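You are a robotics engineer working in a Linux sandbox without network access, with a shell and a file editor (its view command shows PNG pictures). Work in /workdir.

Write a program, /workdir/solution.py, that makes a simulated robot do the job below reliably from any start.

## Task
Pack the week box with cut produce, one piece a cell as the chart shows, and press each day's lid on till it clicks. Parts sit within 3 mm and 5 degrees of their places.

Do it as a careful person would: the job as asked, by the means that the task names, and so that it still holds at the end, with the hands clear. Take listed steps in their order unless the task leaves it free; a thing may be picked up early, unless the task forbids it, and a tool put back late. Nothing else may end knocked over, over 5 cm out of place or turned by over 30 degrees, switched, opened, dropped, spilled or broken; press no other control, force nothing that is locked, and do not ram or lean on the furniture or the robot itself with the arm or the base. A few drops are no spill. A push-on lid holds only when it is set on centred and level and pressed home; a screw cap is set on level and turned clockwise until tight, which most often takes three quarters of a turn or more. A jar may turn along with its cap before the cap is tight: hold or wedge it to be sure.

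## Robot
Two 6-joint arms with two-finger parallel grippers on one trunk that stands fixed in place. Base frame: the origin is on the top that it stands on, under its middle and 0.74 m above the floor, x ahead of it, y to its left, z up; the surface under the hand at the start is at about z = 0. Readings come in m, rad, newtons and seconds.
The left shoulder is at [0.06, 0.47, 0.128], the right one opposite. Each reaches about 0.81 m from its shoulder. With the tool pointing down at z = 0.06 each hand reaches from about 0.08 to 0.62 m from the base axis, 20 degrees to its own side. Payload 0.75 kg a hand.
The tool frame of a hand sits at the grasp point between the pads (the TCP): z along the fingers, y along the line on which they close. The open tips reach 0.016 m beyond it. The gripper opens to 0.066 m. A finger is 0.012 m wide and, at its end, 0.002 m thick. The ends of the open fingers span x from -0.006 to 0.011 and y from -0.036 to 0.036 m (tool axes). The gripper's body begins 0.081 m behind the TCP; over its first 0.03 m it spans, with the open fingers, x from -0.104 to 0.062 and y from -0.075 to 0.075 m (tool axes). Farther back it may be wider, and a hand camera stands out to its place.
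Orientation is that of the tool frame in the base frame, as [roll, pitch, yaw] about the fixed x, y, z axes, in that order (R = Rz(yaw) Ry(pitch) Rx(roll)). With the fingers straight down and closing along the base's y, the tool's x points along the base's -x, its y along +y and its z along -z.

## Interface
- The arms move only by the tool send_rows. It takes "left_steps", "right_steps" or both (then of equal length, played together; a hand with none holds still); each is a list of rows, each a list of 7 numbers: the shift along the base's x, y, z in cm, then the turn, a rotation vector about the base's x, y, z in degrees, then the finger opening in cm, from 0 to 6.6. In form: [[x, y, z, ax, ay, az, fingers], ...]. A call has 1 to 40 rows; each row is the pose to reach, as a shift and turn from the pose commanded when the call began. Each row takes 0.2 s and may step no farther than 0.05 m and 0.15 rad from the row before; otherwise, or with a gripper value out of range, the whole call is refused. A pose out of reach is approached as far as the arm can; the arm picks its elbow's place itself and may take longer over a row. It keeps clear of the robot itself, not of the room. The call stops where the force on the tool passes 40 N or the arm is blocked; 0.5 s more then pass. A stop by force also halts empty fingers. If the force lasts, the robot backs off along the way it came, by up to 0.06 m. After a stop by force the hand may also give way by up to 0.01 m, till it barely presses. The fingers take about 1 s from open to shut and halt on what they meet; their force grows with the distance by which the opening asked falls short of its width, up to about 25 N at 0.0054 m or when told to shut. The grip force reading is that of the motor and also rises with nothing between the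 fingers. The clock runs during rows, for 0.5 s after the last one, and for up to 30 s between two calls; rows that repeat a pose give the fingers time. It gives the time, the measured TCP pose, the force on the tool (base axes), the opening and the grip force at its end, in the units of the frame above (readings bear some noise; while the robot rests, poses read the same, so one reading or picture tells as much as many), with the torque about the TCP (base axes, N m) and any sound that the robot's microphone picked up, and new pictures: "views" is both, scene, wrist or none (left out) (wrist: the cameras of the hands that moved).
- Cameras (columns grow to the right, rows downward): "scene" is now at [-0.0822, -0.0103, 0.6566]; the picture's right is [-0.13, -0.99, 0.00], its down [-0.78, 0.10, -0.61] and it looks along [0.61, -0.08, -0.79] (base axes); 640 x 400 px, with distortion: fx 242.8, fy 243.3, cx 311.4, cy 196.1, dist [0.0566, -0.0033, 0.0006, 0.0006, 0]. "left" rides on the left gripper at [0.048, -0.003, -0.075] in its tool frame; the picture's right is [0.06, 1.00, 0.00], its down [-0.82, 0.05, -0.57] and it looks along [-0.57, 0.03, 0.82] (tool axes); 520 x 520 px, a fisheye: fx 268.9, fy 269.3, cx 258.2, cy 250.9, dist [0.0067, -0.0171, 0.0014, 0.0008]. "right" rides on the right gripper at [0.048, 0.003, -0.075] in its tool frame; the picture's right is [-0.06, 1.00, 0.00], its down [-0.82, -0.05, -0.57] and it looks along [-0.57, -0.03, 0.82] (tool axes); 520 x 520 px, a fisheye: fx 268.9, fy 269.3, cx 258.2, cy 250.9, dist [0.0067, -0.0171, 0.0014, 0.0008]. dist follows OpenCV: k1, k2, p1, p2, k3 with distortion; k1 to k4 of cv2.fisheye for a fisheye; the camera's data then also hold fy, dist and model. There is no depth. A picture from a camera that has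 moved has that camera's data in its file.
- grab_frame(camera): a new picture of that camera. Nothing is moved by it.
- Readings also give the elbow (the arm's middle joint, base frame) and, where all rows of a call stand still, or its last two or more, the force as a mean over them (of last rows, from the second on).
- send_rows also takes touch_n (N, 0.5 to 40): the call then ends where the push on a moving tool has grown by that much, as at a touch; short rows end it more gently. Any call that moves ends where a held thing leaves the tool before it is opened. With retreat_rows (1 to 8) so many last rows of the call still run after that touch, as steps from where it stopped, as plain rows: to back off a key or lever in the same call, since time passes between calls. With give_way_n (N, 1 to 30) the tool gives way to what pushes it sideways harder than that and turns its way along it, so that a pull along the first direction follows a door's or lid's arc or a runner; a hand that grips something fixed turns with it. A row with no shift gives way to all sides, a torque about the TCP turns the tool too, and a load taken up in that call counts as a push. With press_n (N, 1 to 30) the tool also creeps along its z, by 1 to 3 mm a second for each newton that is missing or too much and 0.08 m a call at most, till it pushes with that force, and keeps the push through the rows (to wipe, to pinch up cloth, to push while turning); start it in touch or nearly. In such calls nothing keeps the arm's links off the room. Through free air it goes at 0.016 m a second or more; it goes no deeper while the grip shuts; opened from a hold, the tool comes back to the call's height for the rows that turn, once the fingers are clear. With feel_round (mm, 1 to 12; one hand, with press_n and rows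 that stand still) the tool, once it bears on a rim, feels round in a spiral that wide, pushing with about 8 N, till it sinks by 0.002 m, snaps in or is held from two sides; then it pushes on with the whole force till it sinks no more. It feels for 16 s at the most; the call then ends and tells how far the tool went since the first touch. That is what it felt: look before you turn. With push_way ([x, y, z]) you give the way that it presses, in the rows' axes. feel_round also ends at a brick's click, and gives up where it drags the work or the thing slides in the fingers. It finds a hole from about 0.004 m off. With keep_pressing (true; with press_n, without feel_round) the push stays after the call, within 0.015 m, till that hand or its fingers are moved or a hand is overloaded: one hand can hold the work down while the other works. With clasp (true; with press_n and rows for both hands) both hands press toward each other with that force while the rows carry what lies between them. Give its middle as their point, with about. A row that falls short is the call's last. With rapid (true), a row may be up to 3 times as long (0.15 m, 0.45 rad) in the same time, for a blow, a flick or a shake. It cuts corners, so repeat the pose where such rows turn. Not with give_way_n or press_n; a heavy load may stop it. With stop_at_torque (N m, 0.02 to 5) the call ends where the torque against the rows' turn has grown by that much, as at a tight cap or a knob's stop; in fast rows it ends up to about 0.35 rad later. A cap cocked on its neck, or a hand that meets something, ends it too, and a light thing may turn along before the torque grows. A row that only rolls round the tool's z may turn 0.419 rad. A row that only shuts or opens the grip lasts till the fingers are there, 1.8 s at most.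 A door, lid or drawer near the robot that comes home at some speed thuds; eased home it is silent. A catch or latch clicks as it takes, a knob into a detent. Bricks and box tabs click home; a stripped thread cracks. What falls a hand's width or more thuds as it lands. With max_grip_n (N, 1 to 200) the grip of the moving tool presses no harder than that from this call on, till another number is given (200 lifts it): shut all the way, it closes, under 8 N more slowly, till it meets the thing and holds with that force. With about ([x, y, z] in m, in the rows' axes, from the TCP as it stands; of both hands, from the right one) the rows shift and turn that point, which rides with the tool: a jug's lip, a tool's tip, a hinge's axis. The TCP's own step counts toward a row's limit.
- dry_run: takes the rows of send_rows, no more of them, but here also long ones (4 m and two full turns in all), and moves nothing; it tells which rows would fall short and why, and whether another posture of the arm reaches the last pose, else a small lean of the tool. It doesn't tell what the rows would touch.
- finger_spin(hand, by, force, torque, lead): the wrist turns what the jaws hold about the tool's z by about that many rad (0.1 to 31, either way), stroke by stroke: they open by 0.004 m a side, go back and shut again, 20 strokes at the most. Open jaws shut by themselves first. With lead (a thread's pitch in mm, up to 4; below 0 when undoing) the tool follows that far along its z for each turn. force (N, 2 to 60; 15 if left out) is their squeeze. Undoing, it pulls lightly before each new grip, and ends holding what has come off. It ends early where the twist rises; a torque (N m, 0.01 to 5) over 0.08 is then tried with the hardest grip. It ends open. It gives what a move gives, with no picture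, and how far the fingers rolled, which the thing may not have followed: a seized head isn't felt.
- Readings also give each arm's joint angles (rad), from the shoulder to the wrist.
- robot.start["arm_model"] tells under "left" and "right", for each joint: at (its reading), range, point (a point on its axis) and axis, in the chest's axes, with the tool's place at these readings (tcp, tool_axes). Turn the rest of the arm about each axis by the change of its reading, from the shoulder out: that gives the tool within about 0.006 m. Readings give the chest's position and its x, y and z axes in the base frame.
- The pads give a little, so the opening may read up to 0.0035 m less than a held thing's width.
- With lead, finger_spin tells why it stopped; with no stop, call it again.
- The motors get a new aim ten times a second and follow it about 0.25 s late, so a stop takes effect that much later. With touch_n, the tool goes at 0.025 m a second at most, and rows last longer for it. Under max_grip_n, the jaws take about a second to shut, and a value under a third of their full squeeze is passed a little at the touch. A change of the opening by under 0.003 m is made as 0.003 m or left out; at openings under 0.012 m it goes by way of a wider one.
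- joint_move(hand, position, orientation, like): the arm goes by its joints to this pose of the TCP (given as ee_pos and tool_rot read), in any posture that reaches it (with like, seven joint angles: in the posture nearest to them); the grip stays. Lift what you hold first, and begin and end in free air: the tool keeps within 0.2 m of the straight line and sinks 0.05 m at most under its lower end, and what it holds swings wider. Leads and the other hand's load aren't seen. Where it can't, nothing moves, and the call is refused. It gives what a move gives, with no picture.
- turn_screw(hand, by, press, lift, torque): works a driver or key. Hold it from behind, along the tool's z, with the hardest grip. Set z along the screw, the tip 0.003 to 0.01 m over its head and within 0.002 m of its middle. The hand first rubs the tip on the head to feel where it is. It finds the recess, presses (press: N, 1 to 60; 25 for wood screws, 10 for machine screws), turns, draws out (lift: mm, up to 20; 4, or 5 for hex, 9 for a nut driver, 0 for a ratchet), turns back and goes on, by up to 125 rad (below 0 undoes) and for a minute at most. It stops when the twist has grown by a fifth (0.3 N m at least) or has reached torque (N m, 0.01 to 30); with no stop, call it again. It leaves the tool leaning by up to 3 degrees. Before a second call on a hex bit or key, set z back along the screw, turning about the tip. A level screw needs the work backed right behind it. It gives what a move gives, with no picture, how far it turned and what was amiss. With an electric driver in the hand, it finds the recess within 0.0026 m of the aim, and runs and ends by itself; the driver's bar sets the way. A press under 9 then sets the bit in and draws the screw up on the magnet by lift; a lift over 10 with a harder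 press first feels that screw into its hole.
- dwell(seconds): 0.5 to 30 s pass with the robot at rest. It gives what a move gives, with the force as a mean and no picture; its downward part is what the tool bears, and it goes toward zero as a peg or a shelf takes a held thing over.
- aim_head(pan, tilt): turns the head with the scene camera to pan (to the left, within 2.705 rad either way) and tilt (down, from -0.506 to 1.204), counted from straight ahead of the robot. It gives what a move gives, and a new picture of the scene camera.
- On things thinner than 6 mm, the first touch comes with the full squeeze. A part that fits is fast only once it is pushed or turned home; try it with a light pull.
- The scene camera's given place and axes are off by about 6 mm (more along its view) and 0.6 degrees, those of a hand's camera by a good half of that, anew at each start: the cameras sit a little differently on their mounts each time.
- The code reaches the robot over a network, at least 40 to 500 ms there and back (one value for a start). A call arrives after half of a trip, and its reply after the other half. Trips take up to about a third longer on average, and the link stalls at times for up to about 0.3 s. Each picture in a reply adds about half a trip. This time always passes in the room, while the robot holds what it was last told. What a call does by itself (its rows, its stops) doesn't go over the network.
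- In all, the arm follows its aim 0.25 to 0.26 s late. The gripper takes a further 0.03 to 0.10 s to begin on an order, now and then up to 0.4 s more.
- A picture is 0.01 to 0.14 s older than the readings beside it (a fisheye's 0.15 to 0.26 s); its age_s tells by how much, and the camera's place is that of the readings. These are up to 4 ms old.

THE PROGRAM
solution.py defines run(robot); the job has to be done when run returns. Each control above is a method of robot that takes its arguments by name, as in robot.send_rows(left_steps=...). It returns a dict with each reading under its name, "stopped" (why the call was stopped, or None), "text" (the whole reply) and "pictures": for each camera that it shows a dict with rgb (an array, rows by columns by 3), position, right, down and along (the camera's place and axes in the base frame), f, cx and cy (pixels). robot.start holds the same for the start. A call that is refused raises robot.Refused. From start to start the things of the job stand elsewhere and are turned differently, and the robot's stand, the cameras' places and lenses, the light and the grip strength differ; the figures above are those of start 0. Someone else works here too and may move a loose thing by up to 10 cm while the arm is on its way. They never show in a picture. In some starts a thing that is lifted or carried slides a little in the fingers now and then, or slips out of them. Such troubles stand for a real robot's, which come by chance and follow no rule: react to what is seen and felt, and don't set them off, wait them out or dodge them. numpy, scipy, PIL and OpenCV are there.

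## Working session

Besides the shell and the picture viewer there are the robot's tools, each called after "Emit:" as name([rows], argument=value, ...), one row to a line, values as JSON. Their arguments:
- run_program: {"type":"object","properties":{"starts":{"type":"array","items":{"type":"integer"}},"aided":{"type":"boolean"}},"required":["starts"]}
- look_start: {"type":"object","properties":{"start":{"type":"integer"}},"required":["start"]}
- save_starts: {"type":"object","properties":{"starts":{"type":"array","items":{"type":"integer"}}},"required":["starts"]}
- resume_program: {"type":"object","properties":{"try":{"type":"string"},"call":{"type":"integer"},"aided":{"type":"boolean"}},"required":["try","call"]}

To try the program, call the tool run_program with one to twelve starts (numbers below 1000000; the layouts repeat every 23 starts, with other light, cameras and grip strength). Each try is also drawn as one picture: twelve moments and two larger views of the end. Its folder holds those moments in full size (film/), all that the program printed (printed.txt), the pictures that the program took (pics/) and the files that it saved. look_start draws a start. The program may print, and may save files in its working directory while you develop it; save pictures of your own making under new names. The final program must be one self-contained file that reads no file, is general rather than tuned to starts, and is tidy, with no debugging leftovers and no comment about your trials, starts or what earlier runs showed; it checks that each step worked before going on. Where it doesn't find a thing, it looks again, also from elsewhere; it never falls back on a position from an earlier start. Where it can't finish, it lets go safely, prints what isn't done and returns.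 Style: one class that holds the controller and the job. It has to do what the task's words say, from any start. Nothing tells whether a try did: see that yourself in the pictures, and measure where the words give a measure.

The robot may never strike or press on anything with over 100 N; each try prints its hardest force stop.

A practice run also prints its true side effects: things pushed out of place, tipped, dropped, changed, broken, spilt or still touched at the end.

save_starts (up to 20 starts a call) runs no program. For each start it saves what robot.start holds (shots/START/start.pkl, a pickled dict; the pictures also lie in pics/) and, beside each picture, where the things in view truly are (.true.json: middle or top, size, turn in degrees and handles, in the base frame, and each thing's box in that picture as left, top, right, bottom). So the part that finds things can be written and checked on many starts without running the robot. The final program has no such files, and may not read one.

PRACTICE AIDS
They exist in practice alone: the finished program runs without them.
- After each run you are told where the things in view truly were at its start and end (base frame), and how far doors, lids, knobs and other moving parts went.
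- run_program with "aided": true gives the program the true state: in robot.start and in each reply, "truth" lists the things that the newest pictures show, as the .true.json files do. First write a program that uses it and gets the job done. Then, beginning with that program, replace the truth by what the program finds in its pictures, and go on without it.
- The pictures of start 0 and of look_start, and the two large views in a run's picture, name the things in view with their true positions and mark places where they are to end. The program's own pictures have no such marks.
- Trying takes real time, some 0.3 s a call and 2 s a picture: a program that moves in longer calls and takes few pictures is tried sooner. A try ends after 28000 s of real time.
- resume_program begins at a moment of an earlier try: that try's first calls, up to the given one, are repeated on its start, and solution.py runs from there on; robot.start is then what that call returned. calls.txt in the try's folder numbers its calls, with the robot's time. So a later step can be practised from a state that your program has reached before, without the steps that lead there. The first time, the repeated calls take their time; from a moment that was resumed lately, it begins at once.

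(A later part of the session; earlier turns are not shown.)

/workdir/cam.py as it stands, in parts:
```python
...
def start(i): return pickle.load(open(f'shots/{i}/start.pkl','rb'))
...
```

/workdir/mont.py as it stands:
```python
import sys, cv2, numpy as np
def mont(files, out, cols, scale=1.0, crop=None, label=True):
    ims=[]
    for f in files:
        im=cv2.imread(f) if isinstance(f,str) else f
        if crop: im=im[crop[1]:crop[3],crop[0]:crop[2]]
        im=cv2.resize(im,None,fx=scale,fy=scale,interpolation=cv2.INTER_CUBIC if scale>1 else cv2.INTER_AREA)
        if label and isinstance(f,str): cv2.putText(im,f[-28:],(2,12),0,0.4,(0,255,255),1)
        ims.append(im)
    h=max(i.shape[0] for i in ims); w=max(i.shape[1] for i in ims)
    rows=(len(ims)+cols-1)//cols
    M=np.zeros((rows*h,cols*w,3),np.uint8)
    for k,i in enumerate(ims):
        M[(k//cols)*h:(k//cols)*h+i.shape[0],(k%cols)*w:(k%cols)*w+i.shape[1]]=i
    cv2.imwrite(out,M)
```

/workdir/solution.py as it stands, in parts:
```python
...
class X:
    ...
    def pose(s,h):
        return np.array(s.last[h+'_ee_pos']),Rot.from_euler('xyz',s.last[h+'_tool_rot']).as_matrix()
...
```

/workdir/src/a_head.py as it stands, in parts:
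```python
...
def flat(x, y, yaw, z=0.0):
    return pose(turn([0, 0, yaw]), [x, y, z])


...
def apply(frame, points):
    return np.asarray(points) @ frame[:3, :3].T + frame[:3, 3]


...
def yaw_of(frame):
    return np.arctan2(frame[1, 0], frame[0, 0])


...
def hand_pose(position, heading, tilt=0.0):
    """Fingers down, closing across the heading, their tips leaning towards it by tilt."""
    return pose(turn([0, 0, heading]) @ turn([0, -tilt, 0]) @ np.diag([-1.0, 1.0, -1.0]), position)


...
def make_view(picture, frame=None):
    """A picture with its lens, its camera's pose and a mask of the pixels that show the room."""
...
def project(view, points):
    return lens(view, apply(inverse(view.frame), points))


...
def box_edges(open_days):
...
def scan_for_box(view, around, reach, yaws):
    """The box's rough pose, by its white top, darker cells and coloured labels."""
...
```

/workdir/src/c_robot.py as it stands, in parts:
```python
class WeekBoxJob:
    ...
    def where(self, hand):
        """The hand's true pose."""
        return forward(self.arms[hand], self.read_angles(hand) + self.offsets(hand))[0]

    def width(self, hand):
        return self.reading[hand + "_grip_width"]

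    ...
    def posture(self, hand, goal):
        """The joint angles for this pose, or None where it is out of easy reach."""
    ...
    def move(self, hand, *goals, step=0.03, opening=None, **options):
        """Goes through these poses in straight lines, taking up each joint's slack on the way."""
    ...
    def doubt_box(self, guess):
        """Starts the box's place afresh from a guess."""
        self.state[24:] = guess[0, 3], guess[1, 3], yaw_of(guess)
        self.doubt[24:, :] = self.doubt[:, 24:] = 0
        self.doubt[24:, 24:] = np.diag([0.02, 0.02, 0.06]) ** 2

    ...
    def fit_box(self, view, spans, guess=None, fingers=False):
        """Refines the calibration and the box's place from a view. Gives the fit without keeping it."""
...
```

View /workdir/start0/pics/000_scene.png

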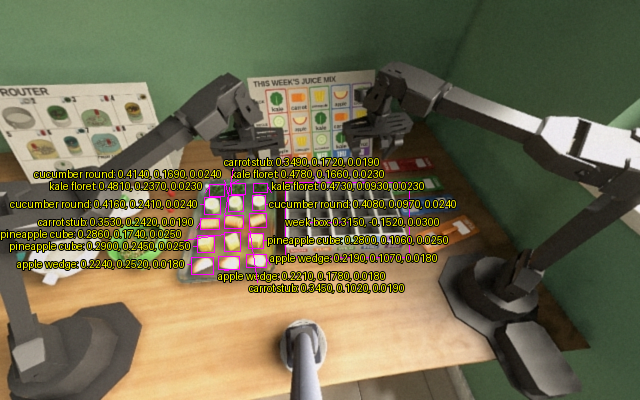

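```bash
cd /workdir && cat t8.py t9.py; python3 -c "
import json,pickle
d=json.load(open('shots/3/pics/000_scene.true.json'))
for t in d['things']: print(t)
print([k for k in d])
L=pickle.load(open('runs/004_start3/log.pkl','rb'))
for k,(t,r) in enumerate(L): print(k,t,list(r.get('pictures',{})),r.get('left_ee_pos'),r.get('right_ee_pos'))
"
```

```text
from t6 import *
ims=[]
for z in (.009,.028):
  for k in (31,33):
    c=truecam(k,'right'); res=.00025
    Y,Xg=np.meshgrid(np.arange(-.55,-.32,res),np.arange(.275,.365,res),indexing='xy')
    uv=c.proj(np.stack([Xg,Y,Y*0+z],-1)).astype(np.float32)
    im=cv2.remap(c.rgb[...,::-1].copy(),uv[...,0],uv[...,1],cv2.INTER_CUBIC); im=(255*(im/255.)**.7).astype(np.uint8)
    for v in np.arange(-.55,-.32,.01): u=int(round((v+.55)/res)); im[::4,u]=(0,255,255); cv2.putText(im,'%d'%round(-v*1000),(u,10),0,.35,(0,0,255))
    for v in np.arange(.28,.365,.01): u=int(round((v-.275)/res)); im[u,::4]=(0,255,255); cv2.putText(im,'%d'%round(v*1000),(0,u),0,.35,(0,0,255))
    ims.append(im); print(c.pos)
mont(ims,'v/a.png',2)
import sys,time,pickle,json
exec(open('src/a_head.py').read())
for i in range(0,40):
    d=pickle.load(open(f'shots/{i}/start.pkl','rb')); b=json.load(open(f'shots/{i}/pics/000_scene.true.json'))['things'][0]
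    B=flat(*b['centre'][:2],rad(b['yaw']+90))@flat(.0113,0,0); out=[]
    for c in ('scene','right'):
        v=make_view(d['pictures'][c]); t=time.time()
        s,F=scan_for_box(v,flat(.33,-.05,0),(.2,.35),rad(np.arange(-30,31,3)))
        out.append('%s %.2f %s %.0f %.1fs'%(c,s,((F-B)[:2,3]*1000).round(),np.degrees(yaw_of(F)-yaw_of(B)),time.time()-t))
    if i%3==0 or abs((F-B)[:2,3]).max()>.035: print(i,*out)
{'name': 'week box', 'centre': [0.329, -0.162, 0.03], 'size': [0.332, 0.212, 0.06], 'yaw': -89.0, 'tilt': 0, 'foot_top_z': [0.0, 0.06], 'box': [249, 123, 390, 224]}
{'name': 'kale floret', 'centre': [0.5, 0.261, 0.023], 'size': [0.048, 0.037, 0.038], 'yaw': -84.0, 'tilt': 0, 'foot_top_z': [0.004, 0.042], 'box': [149, 154, 168, 168]}
{'name': 'cucumber round', 'centre': [0.435, 0.26, 0.024], 'size': [0.044, 0.043, 0.039], 'yaw': -67.0, 'tilt': 0, 'foot_top_z': [0.004, 0.043], 'box': [148, 169, 168, 189]}
{'name': 'apple wedge', 'centre': [0.243, 0.256, 0.018], 'size': [0.053, 0.041, 0.028], 'yaw': -66.0, 'tilt': 0, 'foot_top_z': [0.004, 0.032], 'box': [154, 234, 177, 254]}
{'name': 'carrot stub', 'centre': [0.372, 0.256, 0.019], 'size': [0.046, 0.033, 0.03], 'yaw': -88.0, 'tilt': 0, 'foot_top_z': [0.004, 0.034], 'box': [149, 191, 173, 207]}
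{'name': 'apple wedge', 'centre': [0.245, 0.183, 0.018], 'size': [0.053, 0.041, 0.028], 'yaw': -107.0, 'tilt': 0, 'foot_top_z': [0.004, 0.032], 'box': [183, 227, 207, 240]}
{'name': 'pineapple cube', 'centre': [0.309, 0.254, 0.025], 'size': [0.037, 0.043, 0.041], 'yaw': -88.0, 'tilt': 0, 'foot_top_z': [0.004, 0.045], 'box': [151, 211, 172, 230]}
{'name': 'pineapple cube', 'centre': [0.31, 0.183, 0.025], 'size': [0.037, 0.043, 0.041], 'yaw': -65.0, 'tilt': 0, 'foot_top_z': [0.004, 0.045], 'box': [182, 201, 202, 222]}
{'name': 'kale floret', 'centre': [0.502, 0.19, 0.023], 'size': [0.048, 0.037, 0.038], 'yaw': -90.0, 'tilt': 0, 'foot_top_z': [0.004, 0.042], 'box': [176, 148, 192, 162]}
{'name': 'cucumber round', 'centre': [0.438, 0.188, 0.024], 'size': [0.044, 0.043, 0.039], 'yaw': -102.0, 'tilt': 0, 'foot_top_z': [0.004, 0.043], 'box': [176, 162, 195, 181]}
{'name': 'apple wedge', 'centre': [0.249, 0.111, 0.018], 'size': [0.053, 0.041, 0.028], 'yaw': -107.0, 'tilt': 0, 'foot_top_z': [0.004, 0.032], 'box': [213, 218, 236, 230]}
{'name': 'carrot stub', 'centre': [0.373, 0.186, 0.019], 'size': [0.046, 0.033, 0.03], 'yaw': -110.0, 'tilt': 0, 'foot_top_z': [0.004, 0.034], 'box': [178, 185, 200, 197]}
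{'name': 'kale floret', 'centre': [0.503, 0.116, 0.023], 'size': [0.048, 0.037, 0.038], 'yaw': -106.0, 'tilt': 0, 'foot_top_z': [0.004, 0.042], 'box': [201, 143, 218, 155]}
{'name': 'cucumber round', 'centre': [0.438, 0.115, 0.024], 'size': [0.044, 0.043, 0.039], 'yaw': -69.0, 'tilt': 0, 'foot_top_z': [0.004, 0.043], 'box': [204, 156, 220, 175]}
{'name': 'pineapple cube', 'centre': [0.309, 0.115, 0.025], 'size': [0.037, 0.043, 0.041], 'yaw': -104.0, 'tilt': 0, 'foot_top_z': [0.004, 0.045], 'box': [211, 198, 226, 214]}
{'name': 'carrot stub', 'centre': [0.375, 0.116, 0.019], 'size': [0.046, 0.033, 0.03], 'yaw': -69.0, 'tilt': 0, 'foot_top_z': [0.004, 0.034], 'box': [205, 176, 226, 194]}
['time_s', 'things']
0 start ['scene', 'right', 'left'] [0.2727, 0.0946, 0.2813] [0.3106, -0.1655, 0.2298]
1  [] [0.2519, 0.351, 0.2552] [0.3105, -0.1656, 0.2298]
2 scene ['scene'] [0.2512, 0.3514, 0.2549] [0.2024, -0.4197, 0.2587]
3 scene2 ['scene'] [0.2512, 0.3514, 0.2549] [0.2024, -0.4197, 0.2587]
4 R 0 0 0.22 0 0 ['right'] [0.2509, 0.3516, 0.2546] [0.3277, -0.1635, 0.2129]
5 R 0 0 0.15 0 0 ['right'] [0.2508, 0.3517, 0.2545] [0.3275, -0.1614, 0.1535]
6 R 0 0 0.1 0 0 ['right'] [0.2507, 0.3518, 0.2544] [0.3276, -0.1611, 0.1005]
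7 R 0 0 0.15 0 0 ['right'] [0.2507, 0.3519, 0.2544] [0.3272, -0.1624, 0.1353]
8 R 0 -0.1 0.15 0 0 ['right'] [0.2505, 0.352, 0.2544] [0.3309, -0.2605, 0.1564]
9 R 0 0.1 0.15 0 0 ['right'] [0.2504, 0.3521, 0.2543] [0.3277, -0.0648, 0.1517]
10 R -0.06 0.1 0.15 30 0 ['right'] [0.2503, 0.3522, 0.2543] [0.2727, -0.0618, 0.1425]
11 R 0 0 0.15 60 0 ['right'] [0.2502, 0.3522, 0.2542] [0.3299, -0.1607, 0.1546]
12 R 0 0 0.15 90 0 ['right'] [0.2502, 0.3523, 0.2542] [0.3278, -0.1632, 0.1494]
13 R 0 0 0.15 90 15 ['right'] [0.2502, 0.3521, 0.2542] [0.3284, -0.1618, 0.1494]
14 R 0 0 0.15 90 -15 ['right'] [0.2501, 0.3522, 0.2542] [0.3267, -0.1625, 0.1558]
15 R 0 -0.12 0.11 90 0 ['right'] [0.2501, 0.3522, 0.2542] [0.3329, -0.2794, 0.1071]
16 R 0.06 0.12 0.11 90 15 ['right'] [0.25, 0.3522, 0.2543] [0.3879, -0.0494, 0.1095]
17 R -0.06 0.12 0.11 90 15 ['right'] [0.25, 0.3523, 0.2543] [0.2699, -0.0392, 0.1031]
18 R 0 0.0 0.11 90 15 ['right'] [0.25, 0.3523, 0.2543] [0.3296, -0.1592, 0.118]
19 R 0 0 0.25 90 15 ['right'] [0.2499, 0.3523, 0.2543] [0.3289, -0.1616, 0.2469]
20 R 0 0 0.25 45 0 ['right'] [0.2499, 0.3523, 0.2543] [0.3264, -0.1624, 0.2552]
21 R 0 0 0.25 0 -15 ['right'] [0.2499, 0.3523, 0.2544] [0.3302, -0.1613, 0.2499]
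22 R 0 0 0.25 0 15 ['right'] [0.2498, 0.3524, 0.2544] [0.3306, -0.1609, 0.2457]
23 R 0.05 0 0.15 -45 0 ['right'] [0.2498, 0.3524, 0.2544] [0.3746, -0.1655, 0.1545]
24 R 0 0 0.15 -90 0 ['right'] [0.2498, 0.3524, 0.2545] [0.3331, -0.1606, 0.1447]
25 R 0 0 0.2 -30 0 ['right'] [0.2498, 0.3524, 0.2545] [0.3274, -0.1623, 0.1979]
26 grip 4 ['right'] [0.2498, 0.3524, 0.2545] [0.3276, -0.1623, 0.1986]
27 grip 2 ['right'] [0.2497, 0.3524, 0.2545] [0.3269, -0.1615, 0.1993]
28 grip 0 ['right'] [0.2497, 0.3525, 0.2545] [0.3276, -0.162, 0.2002]
29 grip 6.6 ['right'] [0.2497, 0.3525, 0.2546] [0.3273, -0.1621, 0.2006]
30 lids ['right'] [0.2497, 0.3525, 0.2546] [0.3007, -0.3959, 0.2079]
31 lids ['right'] [0.2497, 0.3525, 0.2546] [0.3487, -0.4221, 0.1211]
32 lids ['right'] [0.2497, 0.3525, 0.2546] [0.3479, -0.4219, 0.1179]
33 lids ['right'] [0.2497, 0.3525, 0.2547] [0.3532, -0.4204, 0.0726]
34 lids ['right'] [0.2497, 0.3525, 0.2547] [0.2502, -0.3504, 0.243]
35 L 0.33 0.17 0.22 0 0 ['left'] [0.328, 0.171, 0.2168] [0.2501, -0.3502, 0.2435]
36 L 0.33 0.17 0.22 -45 0 ['left'] [0.3298, 0.1688, 0.2201] [0.2502, -0.3501, 0.2439]
37 L 0.33 0.17 0.22 -90 0 ['left'] [0.3309, 0.1685, 0.2196] [0.2501, -0.3501, 0.2445]
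38 L 0.33 0.17 0.12 -90 0 ['left'] [0.3319, 0.1704, 0.1244] [0.2501, -0.3501, 0.2447]
39 L 0.33 0.05 0.15 -90 10 ['left'] [0.3297, 0.0548, 0.1432] [0.2501, -0.3501, 0.245]
40 L 0.33 -0.02 0.12 -90 15 ['left'] [0.3289, -0.0218, 0.1182] [0.2502, -0.3499, 0.245]
41 L 0.27 -0.02 0.12 -60 15 ['left'] [0.2703, -0.0229, 0.1114] [0.2502, -0.3499, 0.2452]
42 L 0.25 0.1 0.08 -90 0 ['left'] [0.2508, 0.0995, 0.0869] [0.2502, -0.3499, 0.2454]
43 L 0.35 0.17 0.08 -90 0 ['left'] [0.3442, 0.1745, 0.0839] [0.2502, -0.3498, 0.2455]
44 L 0.47 0.17 0.08 -90 0 ['left'] [0.4727, 0.1695, 0.0803] [0.2502, -0.3498, 0.2455]
45 L 0.33 0.17 0.25 -90 0 ['left'] [0.3323, 0.166, 0.2455] [0.2502, -0.3498, 0.2457]
46 grip 4 ['left'] [0.3326, 0.1664, 0.2467] [0.2502, -0.3498, 0.2458]
47 grip 2 ['left'] [0.3327, 0.1665, 0.2473] [0.2502, -0.3498, 0.2458]
48 grip 0 ['left'] [0.3322, 0.1663, 0.2483] [0.2501, -0.3498, 0.2459]
49 grip 6.6 ['left'] [0.3327, 0.1663, 0.2489] [0.2501, -0.3497, 0.246]
50  [] [0.3008, 0.1189, 0.1985] [0.25, -0.3497, 0.2462]
51  [] [0.3006, 0.1193, 0.1984] [0.2996, -0.082, 0.1482]
52 profile ['left'] [0.3006, 0.1193, 0.1984] [0.2996, -0.082, 0.1482]
53  [] [0.3005, 0.1199, 0.1984] [0.2994, -0.0794, 0.1493]
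54 profile ['left'] [0.3005, 0.1199, 0.1984] [0.2994, -0.0794, 0.1493]
```

```bash
cd /workdir && python3 -c "
from t6 import *
mont([L[k][1]['pictures']['left']['rgb'][...,::-1].copy() for k in (38,42,43,44)],'v/a.png',2,1.4)
"
```

```text
(no output)
```

View /workdir/v/a.png

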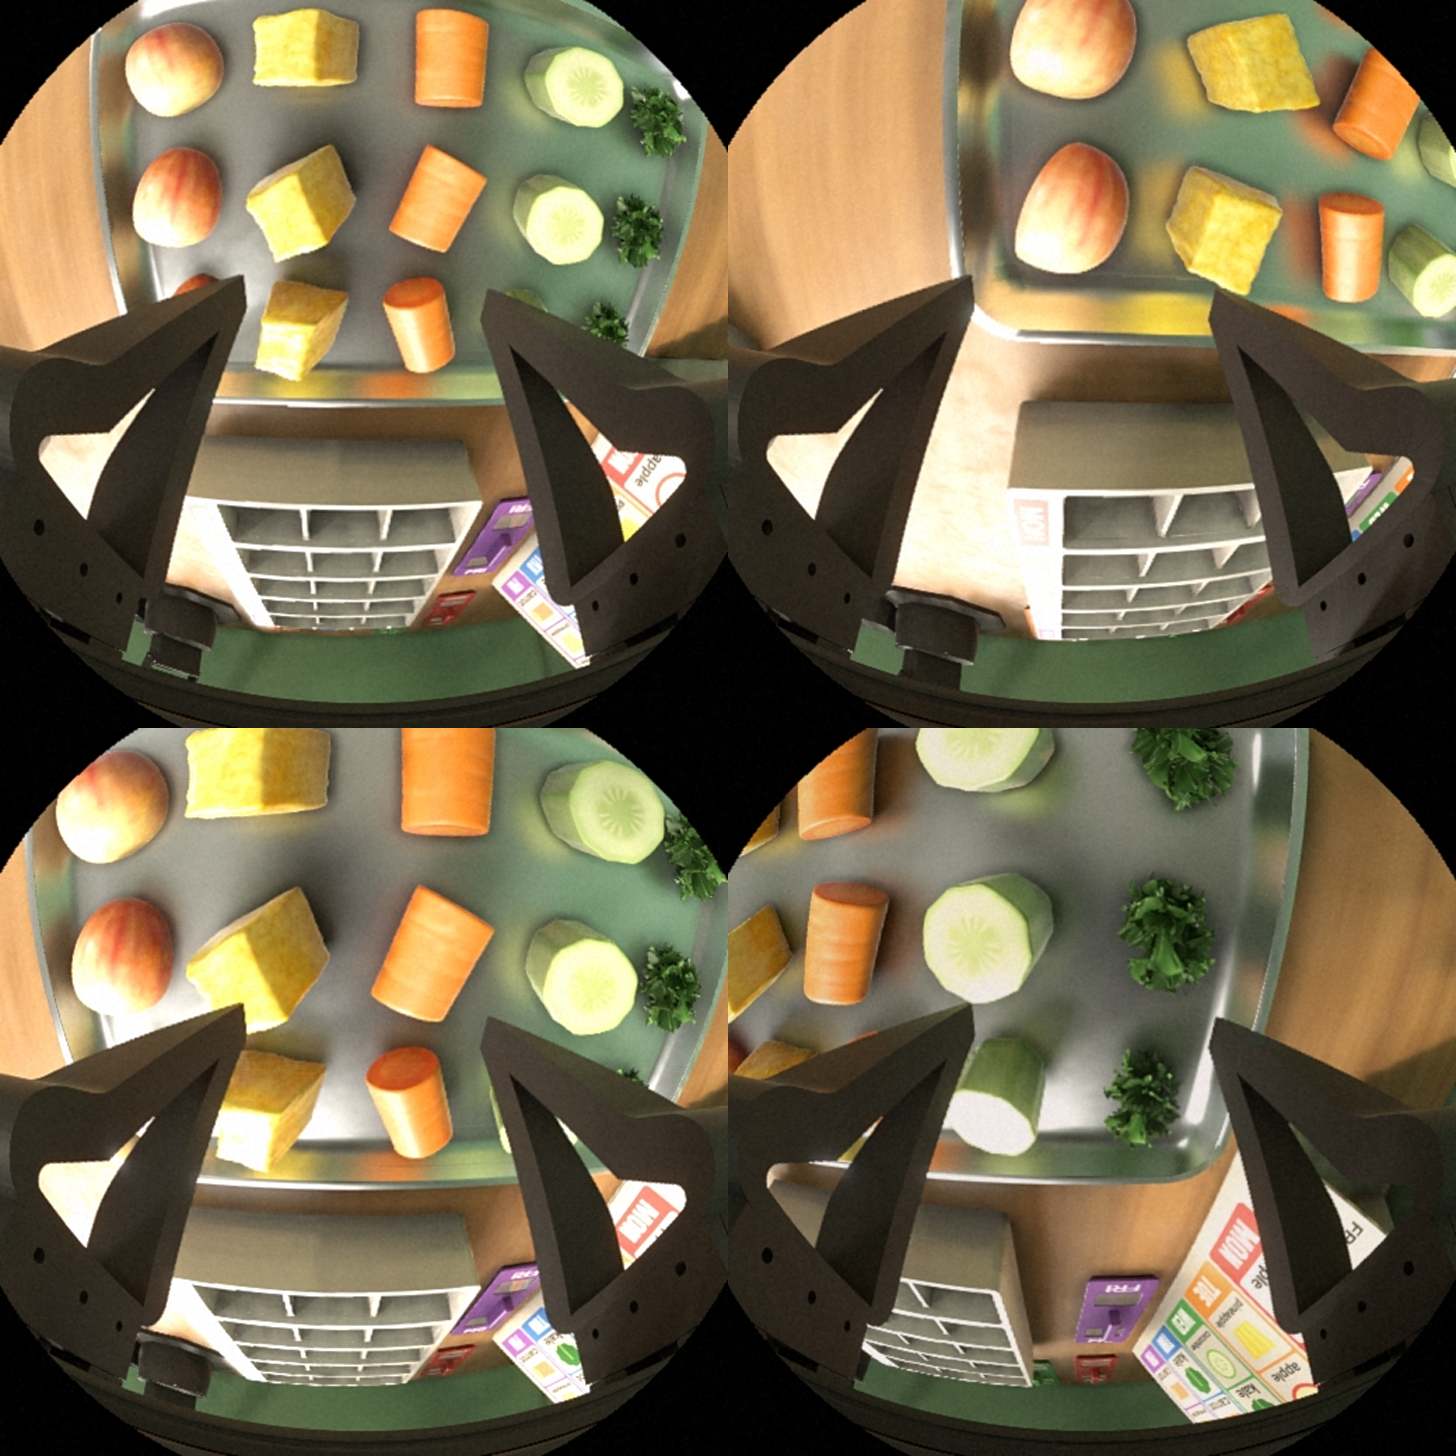

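```bash
cd /workdir && df -h . | tail -1; free -g | head -2; ls runs/004_start3/pics | head -12; head -8 runs/004_start3/calls.txt; cat runs/004_start3/pics/$(ls runs/004_start3/pics | grep json | head -5 | tail -1); du -sh runs/*
```

```text
/dev/vda        252G  1.7G   80G   2% /
               total        used        free      shared  buff/cache   available
Mem:               3           0           3           0           0           3
000_left.json
000_left.png
000_right.json
000_right.png
000_scene.json
000_scene.png
002_scene.json
002_scene.png
003_scene.json
003_scene.png
004_right.json
004_right.png
1 2.5 s send_rows
2 5.0 s send_rows
3 5.1 s grab_frame
4 8.1 s send_rows
5 9.7 s send_rows
6 11.1 s send_rows
7 12.6 s send_rows
8 14.3 s send_rows
{"position": [-0.0934, -0.0205, 0.6466], "right": [-0.2938, -0.9559, 0.0], "down": [-0.8272, 0.2542, -0.5011], "along": [0.479, -0.1472, -0.8654], "f": 270.3, "cx": 311.4, "cy": 196.1, "fy": 270.9, "dist": [0.0566, -0.0033, 0.0006, 0.0006, 0], "model": "radial", "age_s": 0.022}1.2M	runs/003_start8
68M	runs/004_start3
7.1M	runs/005_start3
7.1M	runs/005_start8
```

```bash
cd /workdir && cat > src/d_box.py <<'EOF'

    def check_box(self, hand, fingers=False):
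        """Takes a picture and calibrates by it, following the box if it has moved.

        Gives the view, with view.fit set where it shows the box."""
        view = self.hand_view(hand)
        view.fit = None
        fit = self.fit_box(view, (6, 4, 3, 2, 1.5), fingers=fingers)
        if fit.in_view < 120:
            return view
        if fit.share < 0.55 or fit.surprise > 60:
            score, seen = scan_for_box(view, self.box, (0.12, 0.12), rad(np.arange(-24, 25, 3)))
            if score < 0.5:
                return view
            guess = np.r_[self.state[fit.own][:12], seen[:2, 3], yaw_of(seen), np.zeros(6)]
            fit = self.fit_box(view, (10, 8, 6, 4, 3, 2, 1.5), guess, fingers)
            if fit.share < 0.55 or fit.surprise > 60:
                return view
        self.keep_fit(view, fit)
        view.fit = fit
        return view

    def park(self, hand):
        self.move(hand, hand_pose((0.24, 0.38 if hand == "left" else -0.42, 0.23), 0), step=0.04)

    def head_view(self):
        return make_view(self.robot.grab_frame(camera="scene")["pictures"]["scene"])

    def find_box(self):
        score, seen = scan_for_box(self.head_view(), flat(0.33, -0.05, 0), (0.2, 0.35), rad(np.arange(-30, 31, 3)))
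        self.doubt_box(seen)

    def calibrate(self, hand):
        for x, y, z, heading, tilt in CALIBRATION_POSES[hand]:
            self.move(hand, self.box @ hand_pose((x, y, z), rad(heading), rad(tilt)))
            self.check_box(hand, fingers=True)
        self.park(hand)
EOF
cat > src/b_consts.py <<'EOF'

CALIBRATION_POSES = {   # x, y, z, heading, tilt in the box's frame
    "right": [(0, 0, 0.22, 0, 10), (0, 0.03, 0.14, -60, 0), (0, -0.08, 0.12, 0, 0), (0.03, 0, 0.15, 50, -5),
              (0, 0.02, 0.20, 90, 15), (-0.04, 0.11, 0.11, 90, 10)],
    "left": [(0, 0.15, 0.20, -90, 25), (0, 0.16, 0.12, -90, 10), (-0.04, 0.15, 0.15, -30, 5),
             (-0.04, 0.14, 0.13, -130, 10), (0, 0.22, 0.11, -90, 25)]}
EOF
cat > dbg.py <<'EOF'


# ================= practice only
import pickle as _pickle, time as _time, traceback as _tb
class Recorder:
    def __init__(s, robot):
        s._r = robot; s.start = robot.start; s.Refused = robot.Refused; s.calls = [('start', {}, s._lean(robot.start))]; s.notes = []
        s.truth = robot.start.get('truth')
    def _lean(s, r):
        if not isinstance(r, dict): return r
        r = dict(r)
        if r.get('pictures'): r['pictures'] = {k: {a: b for a, b in p.items() if a != 'rgb'} for k, p in r['pictures'].items()}
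        return r
    def __getattr__(s, name):
        f = getattr(s._r, name)
        def call(**kw):
            r = f(**kw); s.calls.append((name, kw, s._lean(r)))
            if isinstance(r, dict) and r.get('truth'): s.truth = r['truth']
            return r
        return call
    def note(s, tag, **kw): s.notes.append((len(s.calls) - 1, tag, kw))
    def dump(s): _pickle.dump((s.calls, s.notes), open('log.pkl', 'wb'))
def true_box(t):
    b = [x for x in t or [] if x['name'] == 'week box']
    return flat(*b[0]['centre'][:2], rad(b[0]['yaw'] + 90)) @ flat(.0113, 0, 0) if b else None
class Logged(WeekBoxJob):
    def hand_view(self, hand):
        v = super().hand_view(hand); v.call = len(self.robot.calls) - 1
        self.robot.note('view', hand=hand, frame=v.frame, mount=v.mount, width=self.width(hand), where=self.where(hand), load=self.arms[hand].load, box=self.box)
        return v
    def keep_fit(self, view, fit):
        super().keep_fit(view, fit)
        self.robot.note('fit', hand=view.hand, frame=view.frame, state=self.state.copy(), sd=np.sqrt(np.diag(self.doubt)), share=fit.share, in_view=fit.in_view, surprise=fit.surprise)
EOF
cat > build.py <<'EOF'
import sys,glob
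parts=sorted(glob.glob('src/[a-y]_*.py'))
text=''.join(open(p).read() for p in parts)
if len(sys.argv)>1: text+=open('dbg.py').read()+open(sys.argv[1]).read()
else: text+=open('src/z_run.py').read()
open('solution.py','w').write(text)
compile(text,'solution.py','exec')
EOF
cat > e1.py <<'EOF'
class J(Logged):
    def check_box(self, hand, fingers=False):
        t=_time.time(); v=super().check_box(hand,fingers); f=v.fit; B=true_box(self.robot.start['truth'])
        a=self.arms[hand].first
        print(hand[0],v.call,'none' if f is None else 'n%d sh%.2f su%.0f'%(f.in_view,f.share,f.surprise),'box',((self.box-B)[:2,3]*1000).round(1),'%.1f'%np.degrees(yaw_of(self.box)-yaw_of(B)),np.degrees(self.state[a:a+6]).round(1),(self.state[a+9:a+12]*1000).round(1),'%.1fs'%(_time.time()-t))
        return v
def run(robot):
    np.set_printoptions(suppress=True,linewidth=200)
    R=Recorder(robot); j=J(R)
    try:
        j.park('left'); j.park('right'); j.find_box()
        j.calibrate('right'); j.calibrate('left')
        T=[t for t in robot.start['truth'] if t['name']!='week box']
        c=np.mean([t['centre'] for t in T],0)
        for dx in (-.07,.07):
            j.move('left',hand_pose((c[0]+dx,c[1]+.02,.17),rad(-90),0)); j.hand_view('left')
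        for dy in (-.03,.03):
            j.move('left',hand_pose((c[0],c[1]+dy,.2),rad(0),0)); j.hand_view('left')
        for n in ('apple','pine','carrot','cucu','kale'):
            t=sorted([t for t in T if t['name'].startswith(n)],key=lambda t:-t['centre'][1])[0]
            for h,tl in ((0,0),(-90,0),(-90,25)):
                g=hand_pose((*t['centre'][:2],.075),rad(t['yaw']+90+h),rad(tl))@pose(position=(-.02,0,0))
                if j.posture('left',g) is None: print('unreach',n,h,tl); continue
                j.move('left',g); j.hand_view('left')
    except Exception: _tb.print_exc()
    finally: R.dump()
EOF
python3 build.py e1.py
```

```text
(no output)
```

Emit:
run_program(starts=[1,2], aided=true)

```text
start 1: the program ran to its end; ended at 163 s after 65 calls; force stops 0; side effects: none; picture: runs/006_start1/film.png
truly, at the start (base frame, m): week box middle [0.323, -0.142, 0.03], turned -97.0 degrees; kale floret middle [0.472, 0.252, 0.023], turned -85.0 degrees; cucumber round middle [0.407, 0.252, 0.024], turned -69.0 degrees; apple wedge middle [0.215, 0.252, 0.018], turned -68.0 degrees; carrot stub middle [0.344, 0.25, 0.019], turned -89.0 degrees; apple wedge middle [0.215, 0.179, 0.018], turned -108.0 degrees; pineapple cube middle [0.281, 0.249, 0.025], turned -89.0 degrees; pineapple cube middle [0.281, 0.178, 0.025], turned -66.0 degrees; kale floret middle [0.473, 0.181, 0.023], turned -91.0 degrees; cucumber round middle [0.409, 0.18, 0.024], turned -103.0 degrees; apple wedge middle [0.218, 0.107, 0.018], turned -109.0 degrees; carrot stub middle [0.343, 0.18, 0.019], turned -111.0 degrees; kale floret middle [0.472, 0.107, 0.023], turned -108.0 degrees; cucumber round middle [0.407, 0.108, 0.024], turned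 -70.0 degrees; pineapple cube middle [0.278, 0.11, 0.025], turned -105.0 degrees; carrot stub middle [0.344, 0.109, 0.019], turned -70.0 degrees
truly, at the end (base frame, m): week box middle [0.323, -0.142, 0.03], turned -97.0 degrees; kale floret middle [0.472, 0.252, 0.023], turned -85.0 degrees; cucumber round middle [0.407, 0.252, 0.024], turned -69.0 degrees; apple wedge middle [0.215, 0.252, 0.018], turned -68.0 degrees; carrot stub middle [0.344, 0.25, 0.019], turned -89.0 degrees; apple wedge middle [0.215, 0.179, 0.018], turned -108.0 degrees; pineapple cube middle [0.281, 0.249, 0.025], turned -89.0 degrees; pineapple cube middle [0.281, 0.178, 0.025], turned -66.0 degrees; kale floret middle [0.473, 0.181, 0.023], turned -91.0 degrees; cucumber round middle [0.409, 0.18, 0.024], turned -103.0 degrees; apple wedge middle [0.218, 0.107, 0.018], turned -109.0 degrees; carrot stub middle [0.343, 0.18, 0.019], turned -111.0 degrees; kale floret middle [0.472, 0.107, 0.023], turned -108.0 degrees; cucumber round middle [0.407, 0.108, 0.024], turned -70.0 degrees; pineapple cube middle [0.278, 0.11, 0.025], turned -105.0 degrees; carrot stub middle [0.344, 0.109, 0.019], turned -70.0 degrees
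r 5 n1121 sh0.90 su3 box [2.1 8.6] -0.2 [ 0.3 -0.3 -0.1  3.4 -3.  -0.2] [-1.2  0.4 -1.5] 2.0s
r 7 n845 sh0.87 su2 box [3.4 9.8] 0.2 [ 0.1  0.1 -0.6  3.6 -2.8 -0.7] [-1.4  0.2 -1.4] 1.6s
r 9 n629 sh0.83 su2 box [3.7 9.1] 0.6 [-0.  -0.1 -0.3  3.7 -2.9 -1.3] [-1.5  0.1 -1.4] 1.4s
r 11 n868 sh0.86 su3 box [3.9 8.6] 0.4 [ 0.  -0.2 -0.2  3.7 -3.  -1.1] [-1.5  0.1 -1.4] 1.3s
r 13 n767 sh0.76 su2 box [4.2 8.6] 0.3 [-0.  -0.3 -0.1  3.7 -3.  -1. ] [-1.5  0.1 -1.4] 2.1s
r 15 n436 sh0.71 su1 box [4.2 8.4] 0.3 [-0.  -0.3 -0.1  3.7 -3.  -0.9] [-1.5  0.2 -1.4] 1.6s
l 18 n1013 sh0.62 su46 box [-17.2  26.9] 4.0 [ 6.3  0.7 -2.2 -5.6 -1.8  8.3] [ 0.6 -1.2  9.9] 2.5s
l 20 none box [-17.2  26.9] 4.0 [ 6.3  0.7 -2.2 -5.6 -1.8  8.3] [ 0.6 -1.2  9.9] 1.9s
l 22 none box [-17.2  26.9] 4.0 [ 6.3  0.7 -2.2 -5.6 -1.8  8.3] [ 0.6 -1.2  9.9] 2.3s
l 24 none box [-17.2  26.9] 4.0 [ 6.3  0.7 -2.2 -5.6 -1.8  8.3] [ 0.6 -1.2  9.9] 2.2s
l 26 none box [-17.2  26.9] 4.0 [ 6.3  0.7 -2.2 -5.6 -1.8  8.3] [ 0.6 -1.2  9.9] 1.7s

start 2: the program ran to its end; ended at 140 s after 65 calls; force stops 0; side effects: none; picture: runs/006_start2/film.png
truly, at the start (base frame, m): week box middle [0.248, -0.162, 0.03], turned -86.0 degrees; kale floret middle [0.486, 0.228, 0.023], turned -86.0 degrees; cucumber round middle [0.421, 0.23, 0.024], turned -70.0 degrees; apple wedge middle [0.229, 0.235, 0.018], turned -69.0 degrees; carrot stub middle [0.357, 0.229, 0.019], turned -91.0 degrees; apple wedge middle [0.227, 0.161, 0.018], turned -109.0 degrees; pineapple cube middle [0.295, 0.23, 0.025], turned -91.0 degrees; pineapple cube middle [0.293, 0.159, 0.025], turned -67.0 degrees; kale floret middle [0.485, 0.157, 0.023], turned -92.0 degrees; cucumber round middle [0.421, 0.158, 0.024],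 turned -105.0 degrees; apple wedge middle [0.228, 0.09, 0.018], turned -110.0 degrees; carrot stub middle [0.355, 0.159, 0.019], turned -112.0 degrees; kale floret middle [0.482, 0.083, 0.023], turned -109.0 degrees; cucumber round middle [0.417, 0.086, 0.024], turned -71.0 degrees; pineapple cube middle [0.289, 0.091, 0.025], turned -106.0 degrees; carrot stub middle [0.355, 0.089, 0.019], turned -71.0 degrees
truly, at the end (base frame, m): week box middle [0.248, -0.162, 0.03], turned -86.0 degrees; kale floret middle [0.486, 0.228, 0.023], turned -86.0 degrees; cucumber round middle [0.421, 0.23, 0.024], turned -70.0 degrees; apple wedge middle [0.229, 0.235, 0.018], turned -69.0 degrees; carrot stub middle [0.357, 0.229, 0.019], turned -91.0 degrees; apple wedge middle [0.227, 0.161, 0.018], turned -109.0 degrees; pineapple cube middle [0.295, 0.23, 0.025], turned -91.0 degrees; pineapple cube middle [0.293, 0.159, 0.025], turned -67.0 degrees; kale floret middle [0.485, 0.157, 0.023], turned -92.0 degrees; cucumber round middle [0.421, 0.158, 0.024], turned -105.0 degrees; apple wedge middle [0.228, 0.09, 0.018], turned -110.0 degrees; carrot stub middle [0.355, 0.159, 0.019], turned -112.0 degrees; kale floret middle [0.482, 0.083, 0.023], turned -109.0 degrees; cucumber round middle [0.417, 0.086, 0.024], turned -71.0 degrees; pineapple cube middle [0.289, 0.091, 0.025], turned -106.0 degrees; carrot stub middle [0.355, 0.089, 0.019], turned -71.0 degrees
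r 5 n880 sh0.91 su2 box [-1.3 -3. ] -1.0 [-0.2  0.  -0.1 -1.3  0.9 -0.3] [-0.7 -3.6  1.4] 1.3s
r 7 n864 sh0.70 su1 box [-1.6 -4.6] -0.7 [-0.3 -0.4  0.3 -1.3  0.8 -0.6] [-0.8 -3.6  1.4] 1.6s
r 9 n647 sh0.92 su1 box [-1.8 -5.6] -0.7 [-0.3 -0.6  0.6 -1.4  0.7 -0.7] [-0.7 -3.5  1.4] 1.3s
r 11 n876 sh0.79 su2 box [-0.6 -5. ] -0.8 [-0.3 -0.4  0.4 -1.4  0.7 -0.6] [-0.7 -3.5  1.4] 1.9s
r 13 n788 sh0.85 su2 box [-1.1 -5.3] -0.7 [-0.3 -0.5  0.6 -1.5  0.7 -0.7] [-0.7 -3.5  1.4] 1.5s
r 15 n436 sh0.68 su2 box [-1.3 -5.8] -0.8 [-0.3 -0.6  0.7 -1.4  0.6 -0.6] [-0.7 -3.5  1.4] 1.4s
l 18 n1164 sh0.76 su5 box [-2.3 -4.8] -0.6 [ 1.   0.8 -1.1 -1.3 -0.4  4.7] [-0.5  3.1 -0. ] 1.6s
l 20 n1044 sh0.65 su4 box [-3.5 -3.9] -0.4 [ 1.2  0.7 -1.1 -1.6 -0.2  5.3] [-0.4  3.1 -0.1] 1.3s
l 22 n779 sh0.64 su8 box [-3.7 -3.2] -0.4 [ 1.2  0.6 -0.8 -1.6 -0.6  5.3] [-0.3  3.3 -0.1] 1.6s
l 24 n791 sh0.67 su1 box [-4.  -3.1] -0.3 [ 1.3  0.5 -0.7 -1.6 -0.6  5.4] [-0.3  3.3 -0.1] 1.7s
l 26 n1039 sh0.62 su2 box [-3.6 -2.9] -0.4 [ 1.2  0.5 -0.7 -1.6 -0.5  5.3] [-0.3  3.3 -0.1] 1.4s
```

```bash
cd /workdir && cat > rp.py <<'EOF'
import pickle, glob, sys, os, numpy as np, cv2, time, json
from mont import mont
np.set_printoptions(suppress=True,linewidth=200,precision=4)
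def source(): return ''.join(open(p).read() for p in sorted(glob.glob('/workdir/src/[a-y]_*.py')))
exec(source()); exec(open('/workdir/dbg.py').read())
class Run:
    def __init__(s,d):
        s.d=d if os.path.isdir(d) else glob.glob('/workdir/runs/'+d+'*')[0]; s.calls,s.notes=pickle.load(open(s.d+'/log.pkl','rb'))
    def reply(s,k):
        r=dict(s.calls[k][2])
        if r.get('pictures'):
            r['pictures']={c:dict(p,rgb=cv2.imread(f'{s.d}/pics/{k:03d}_{c}.png')[...,::-1].copy()) for c,p in r['pictures'].items()}
        return r
    def reading(s,k):
        while 'time_s' not in s.calls[k][2]: k-=1
        return s.calls[k][2]
    def note(s,k,tag):
        n=[n for c,t,n in s.notes if c==k and t==tag]; return n[-1] if n else None
    def views(s): return [c for c,t,n in s.notes if t=='view']
    def job(s,k=0,cls=None):
        """a job object as it stood at call k"""
        R=SimpleNamespace(start=s.reply(0),calls=[],note=lambda *a,**k:None); j=(cls or WeekBoxJob)(R); s.seek(j,k)
        f=[n for c,t,n in s.notes if c<k and t=='fit']
        if f: j.state=f[-1]['state'].copy(); j.doubt=f[-1].get('doubt',np.diag(f[-1]['sd']**2)).copy()
        return j
    def seek(s,j,k):
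        j.reading=s.reading(k); j.robot.grab_frame=lambda camera: s.reply(k)
    def view(s,k):
        n=s.note(k,'view'); j=s.job(k); j.arms[n['hand']].load=n['load']; v=j.hand_view(n['hand']); v.frame=(s.note(k,'fit') or n)['frame']; v.mount=n['mount']; v.call=k; return v
    def truth(s,k):
        return s.calls[k][2].get('truth')
def draw(v,items,scale=2,mask=False):
    im=v.rgb[...,::-1].copy()
    if mask: im=(im*(0.5+0.5*v.mask[...,None])).astype(np.uint8)
    im=cv2.resize(im,None,fx=scale,fy=scale,interpolation=cv2.INTER_CUBIC)
    for P,col in items:
        for p in project(v,np.asarray(P).reshape(-1,3)):
            cv2.circle(im,(int((p[0]+.5)*scale*8-4),int((p[1]+.5)*scale*8-4)),6,col,-1,cv2.LINE_AA,3)
    return im
EOF
cat > t10.py <<'EOF'
from rp import *
r=Run('006_start1'); ims=[]
for k in (18,20,22,24):
    v=r.view(k); B=r.note(k,'view')['box'] if k>18 else flat(*r.note(k,'fit')['state'][24:])
    ims.append(draw(v,[(apply(B,box_edges(range(5))[:,0]),(0,0,255))],1.5,True))
mont(ims,'v/a.png',2)
EOF
python3 t10.py
```

```text
[ WARN:0@0.427] global loadsave.cpp:275 findDecoder imread_('/workdir/runs/006_start1/pics/018_left.png'): can't open/read file: check file path/integrity
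Traceback (most recent call last):
  File "/workdir/t10.py", line 4, in <module>
    v=r.view(k); B=r.note(k,'view')['box'] if k>18 else flat(*r.note(k,'fit')['state'][24:])
  File "/workdir/rp.py", line 29, in view
    n=s.note(k,'view'); j=s.job(k); j.arms[n['hand']].load=n['load']; v=j.hand_view(n['hand']); v.frame=(s.note(k,'fit') or n)['frame']; v.mount=n['mount']; v.call=k; return v
                                                                        ~~~~~~~~~~~^^^^^^^^^^^
  File "<string>", line 522, in hand_view
  File "/workdir/rp.py", line 27, in <lambda>
    j.reading=s.reading(k); j.robot.grab_frame=lambda camera: s.reply(k)
                                                              ~~~~~~~^^^
  File "/workdir/rp.py", line 12, in reply
    r['pictures']={c:dict(p,rgb=cv2.imread(f'{s.d}/pics/{k:03d}_{c}.png')[...,::-1].copy()) for c,p in r['pictures'].items()}
                                ~~~~~~~~~~~~~~~~~~~~~~~~~~~~~~~~~~~~~~~~~^^^^^^^^^^
TypeError: 'NoneType' object is not subscriptable
```

View /workdir/v/a.png

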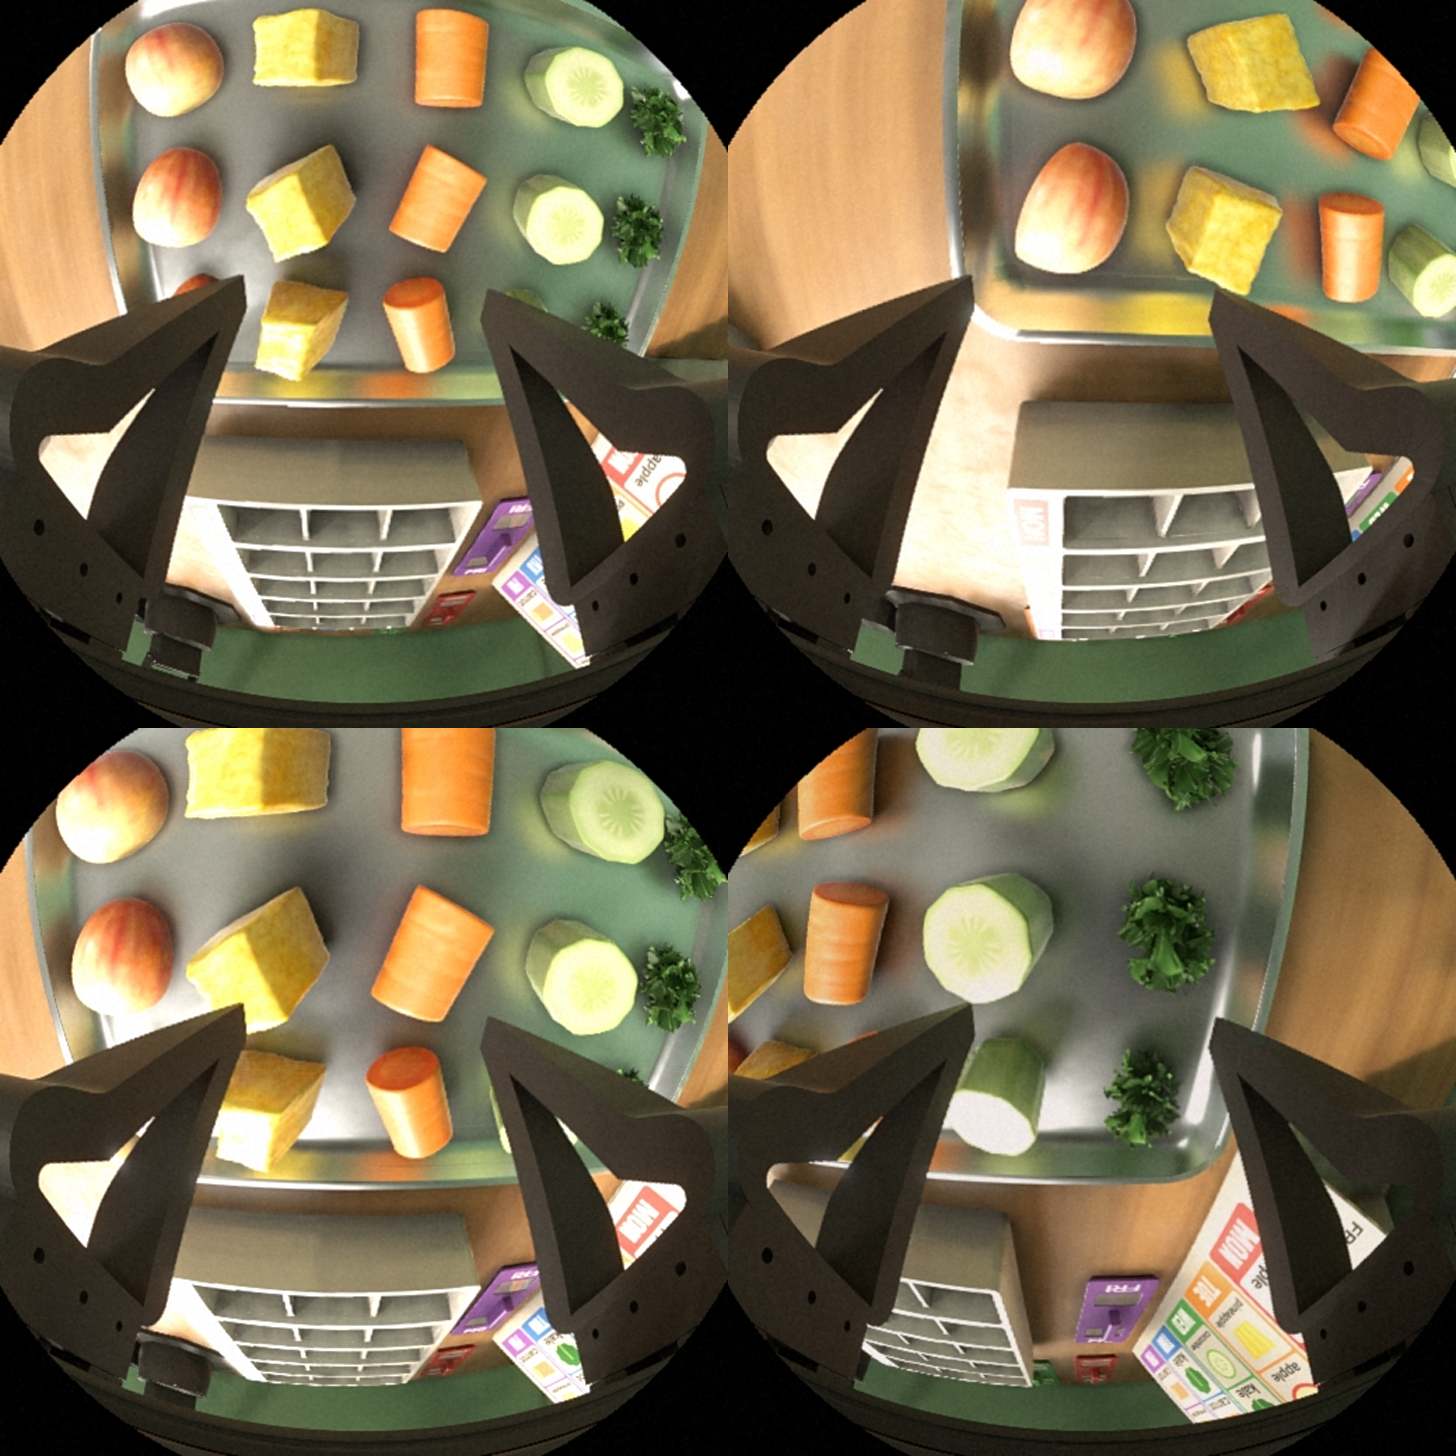

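```bash
cd /workdir && ls runs/006_start1/pics | grep png | tr '\n' ' '; ls -la runs/006_start1; head -24 runs/006_start1/calls.txt | tr '\n' ';'
```

```text
000_left.png 000_right.png 000_scene.png 004_scene.png 006_right.png 009_right.png 011_right.png 014_right.png 017_right.png 019_right.png 024_left.png 026_left.png 029_left.png 032_left.png 034_left.png 039_left.png 041_left.png 044_left.png 046_left.png 049_left.png 052_left.png 054_left.png 057_left.png 060_left.png 062_left.png 065_left.png 067_left.png 070_left.png 073_left.png 075_left.png 078_left.png 080_left.png 083_left.png 085_left.png total 1908
drwxr-xr-x 4 agent agent    4096 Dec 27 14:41 .
drwxr-xr-x 8 agent agent    4096 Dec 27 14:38 ..
-rw-r--r-- 1 agent agent    1345 Jan  1  1970 calls.txt
drwxr-xr-x 2 agent agent    4096 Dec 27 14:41 film
-rw-r--r-- 1 agent agent 1590760 Jan  1  1970 film.png
-rw-r--r-- 1 agent agent  302615 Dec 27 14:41 log.pkl
drwxr-xr-x 2 agent agent    4096 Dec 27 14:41 pics
-rw-r--r-- 1 agent agent    1000 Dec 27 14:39 printed.txt
-rw-r--r-- 1 agent agent   31912 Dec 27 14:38 solution.py
1 2.8 s send_rows;2 5.7 s send_rows;3 6.1 s grab_frame;4 10.2 s send_rows;5 10.6 s grab_frame;6 15.7 s send_rows;7 16.1 s grab_frame;8 20.5 s send_rows;9 20.9 s grab_frame;10 25.0 s send_rows;11 25.4 s grab_frame;12 29.2 s send_rows;13 29.6 s grab_frame;14 32.5 s send_rows;15 32.9 s grab_frame;16 38.5 s send_rows;17 44.2 s send_rows;18 44.6 s grab_frame;19 47.7 s send_rows;20 48.1 s grab_frame;21 53.0 s send_rows;22 53.5 s grab_frame;23 60.0 s send_rows;24 60.4 s grab_frame;
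```

```bash
cd /workdir && python3 - <<'EOF'
s=open('rp.py').read()
s=s.replace("s.calls,s.notes=pickle.load(open(s.d+'/log.pkl','rb'))","""s.calls,s.notes=pickle.load(open(s.d+'/log.pkl','rb'))
        nums=sorted({int(os.path.basename(f).split('_')[0]) for f in glob.glob(s.d+'/pics/*.png')}); ks=[k for k,c in enumerate(s.calls) if isinstance(c[2],dict) and c[2].get('pictures')]
        if len(nums)!=len(ks): print('picture count',len(nums),len(ks))
        s.num=dict(zip(ks,nums))""").replace("{k:03d}_{c}","{s.num[k]:03d}_{c}")
open('rp.py','w').write(s)
EOF
python3 t10.py
```

```text
(no output)
```

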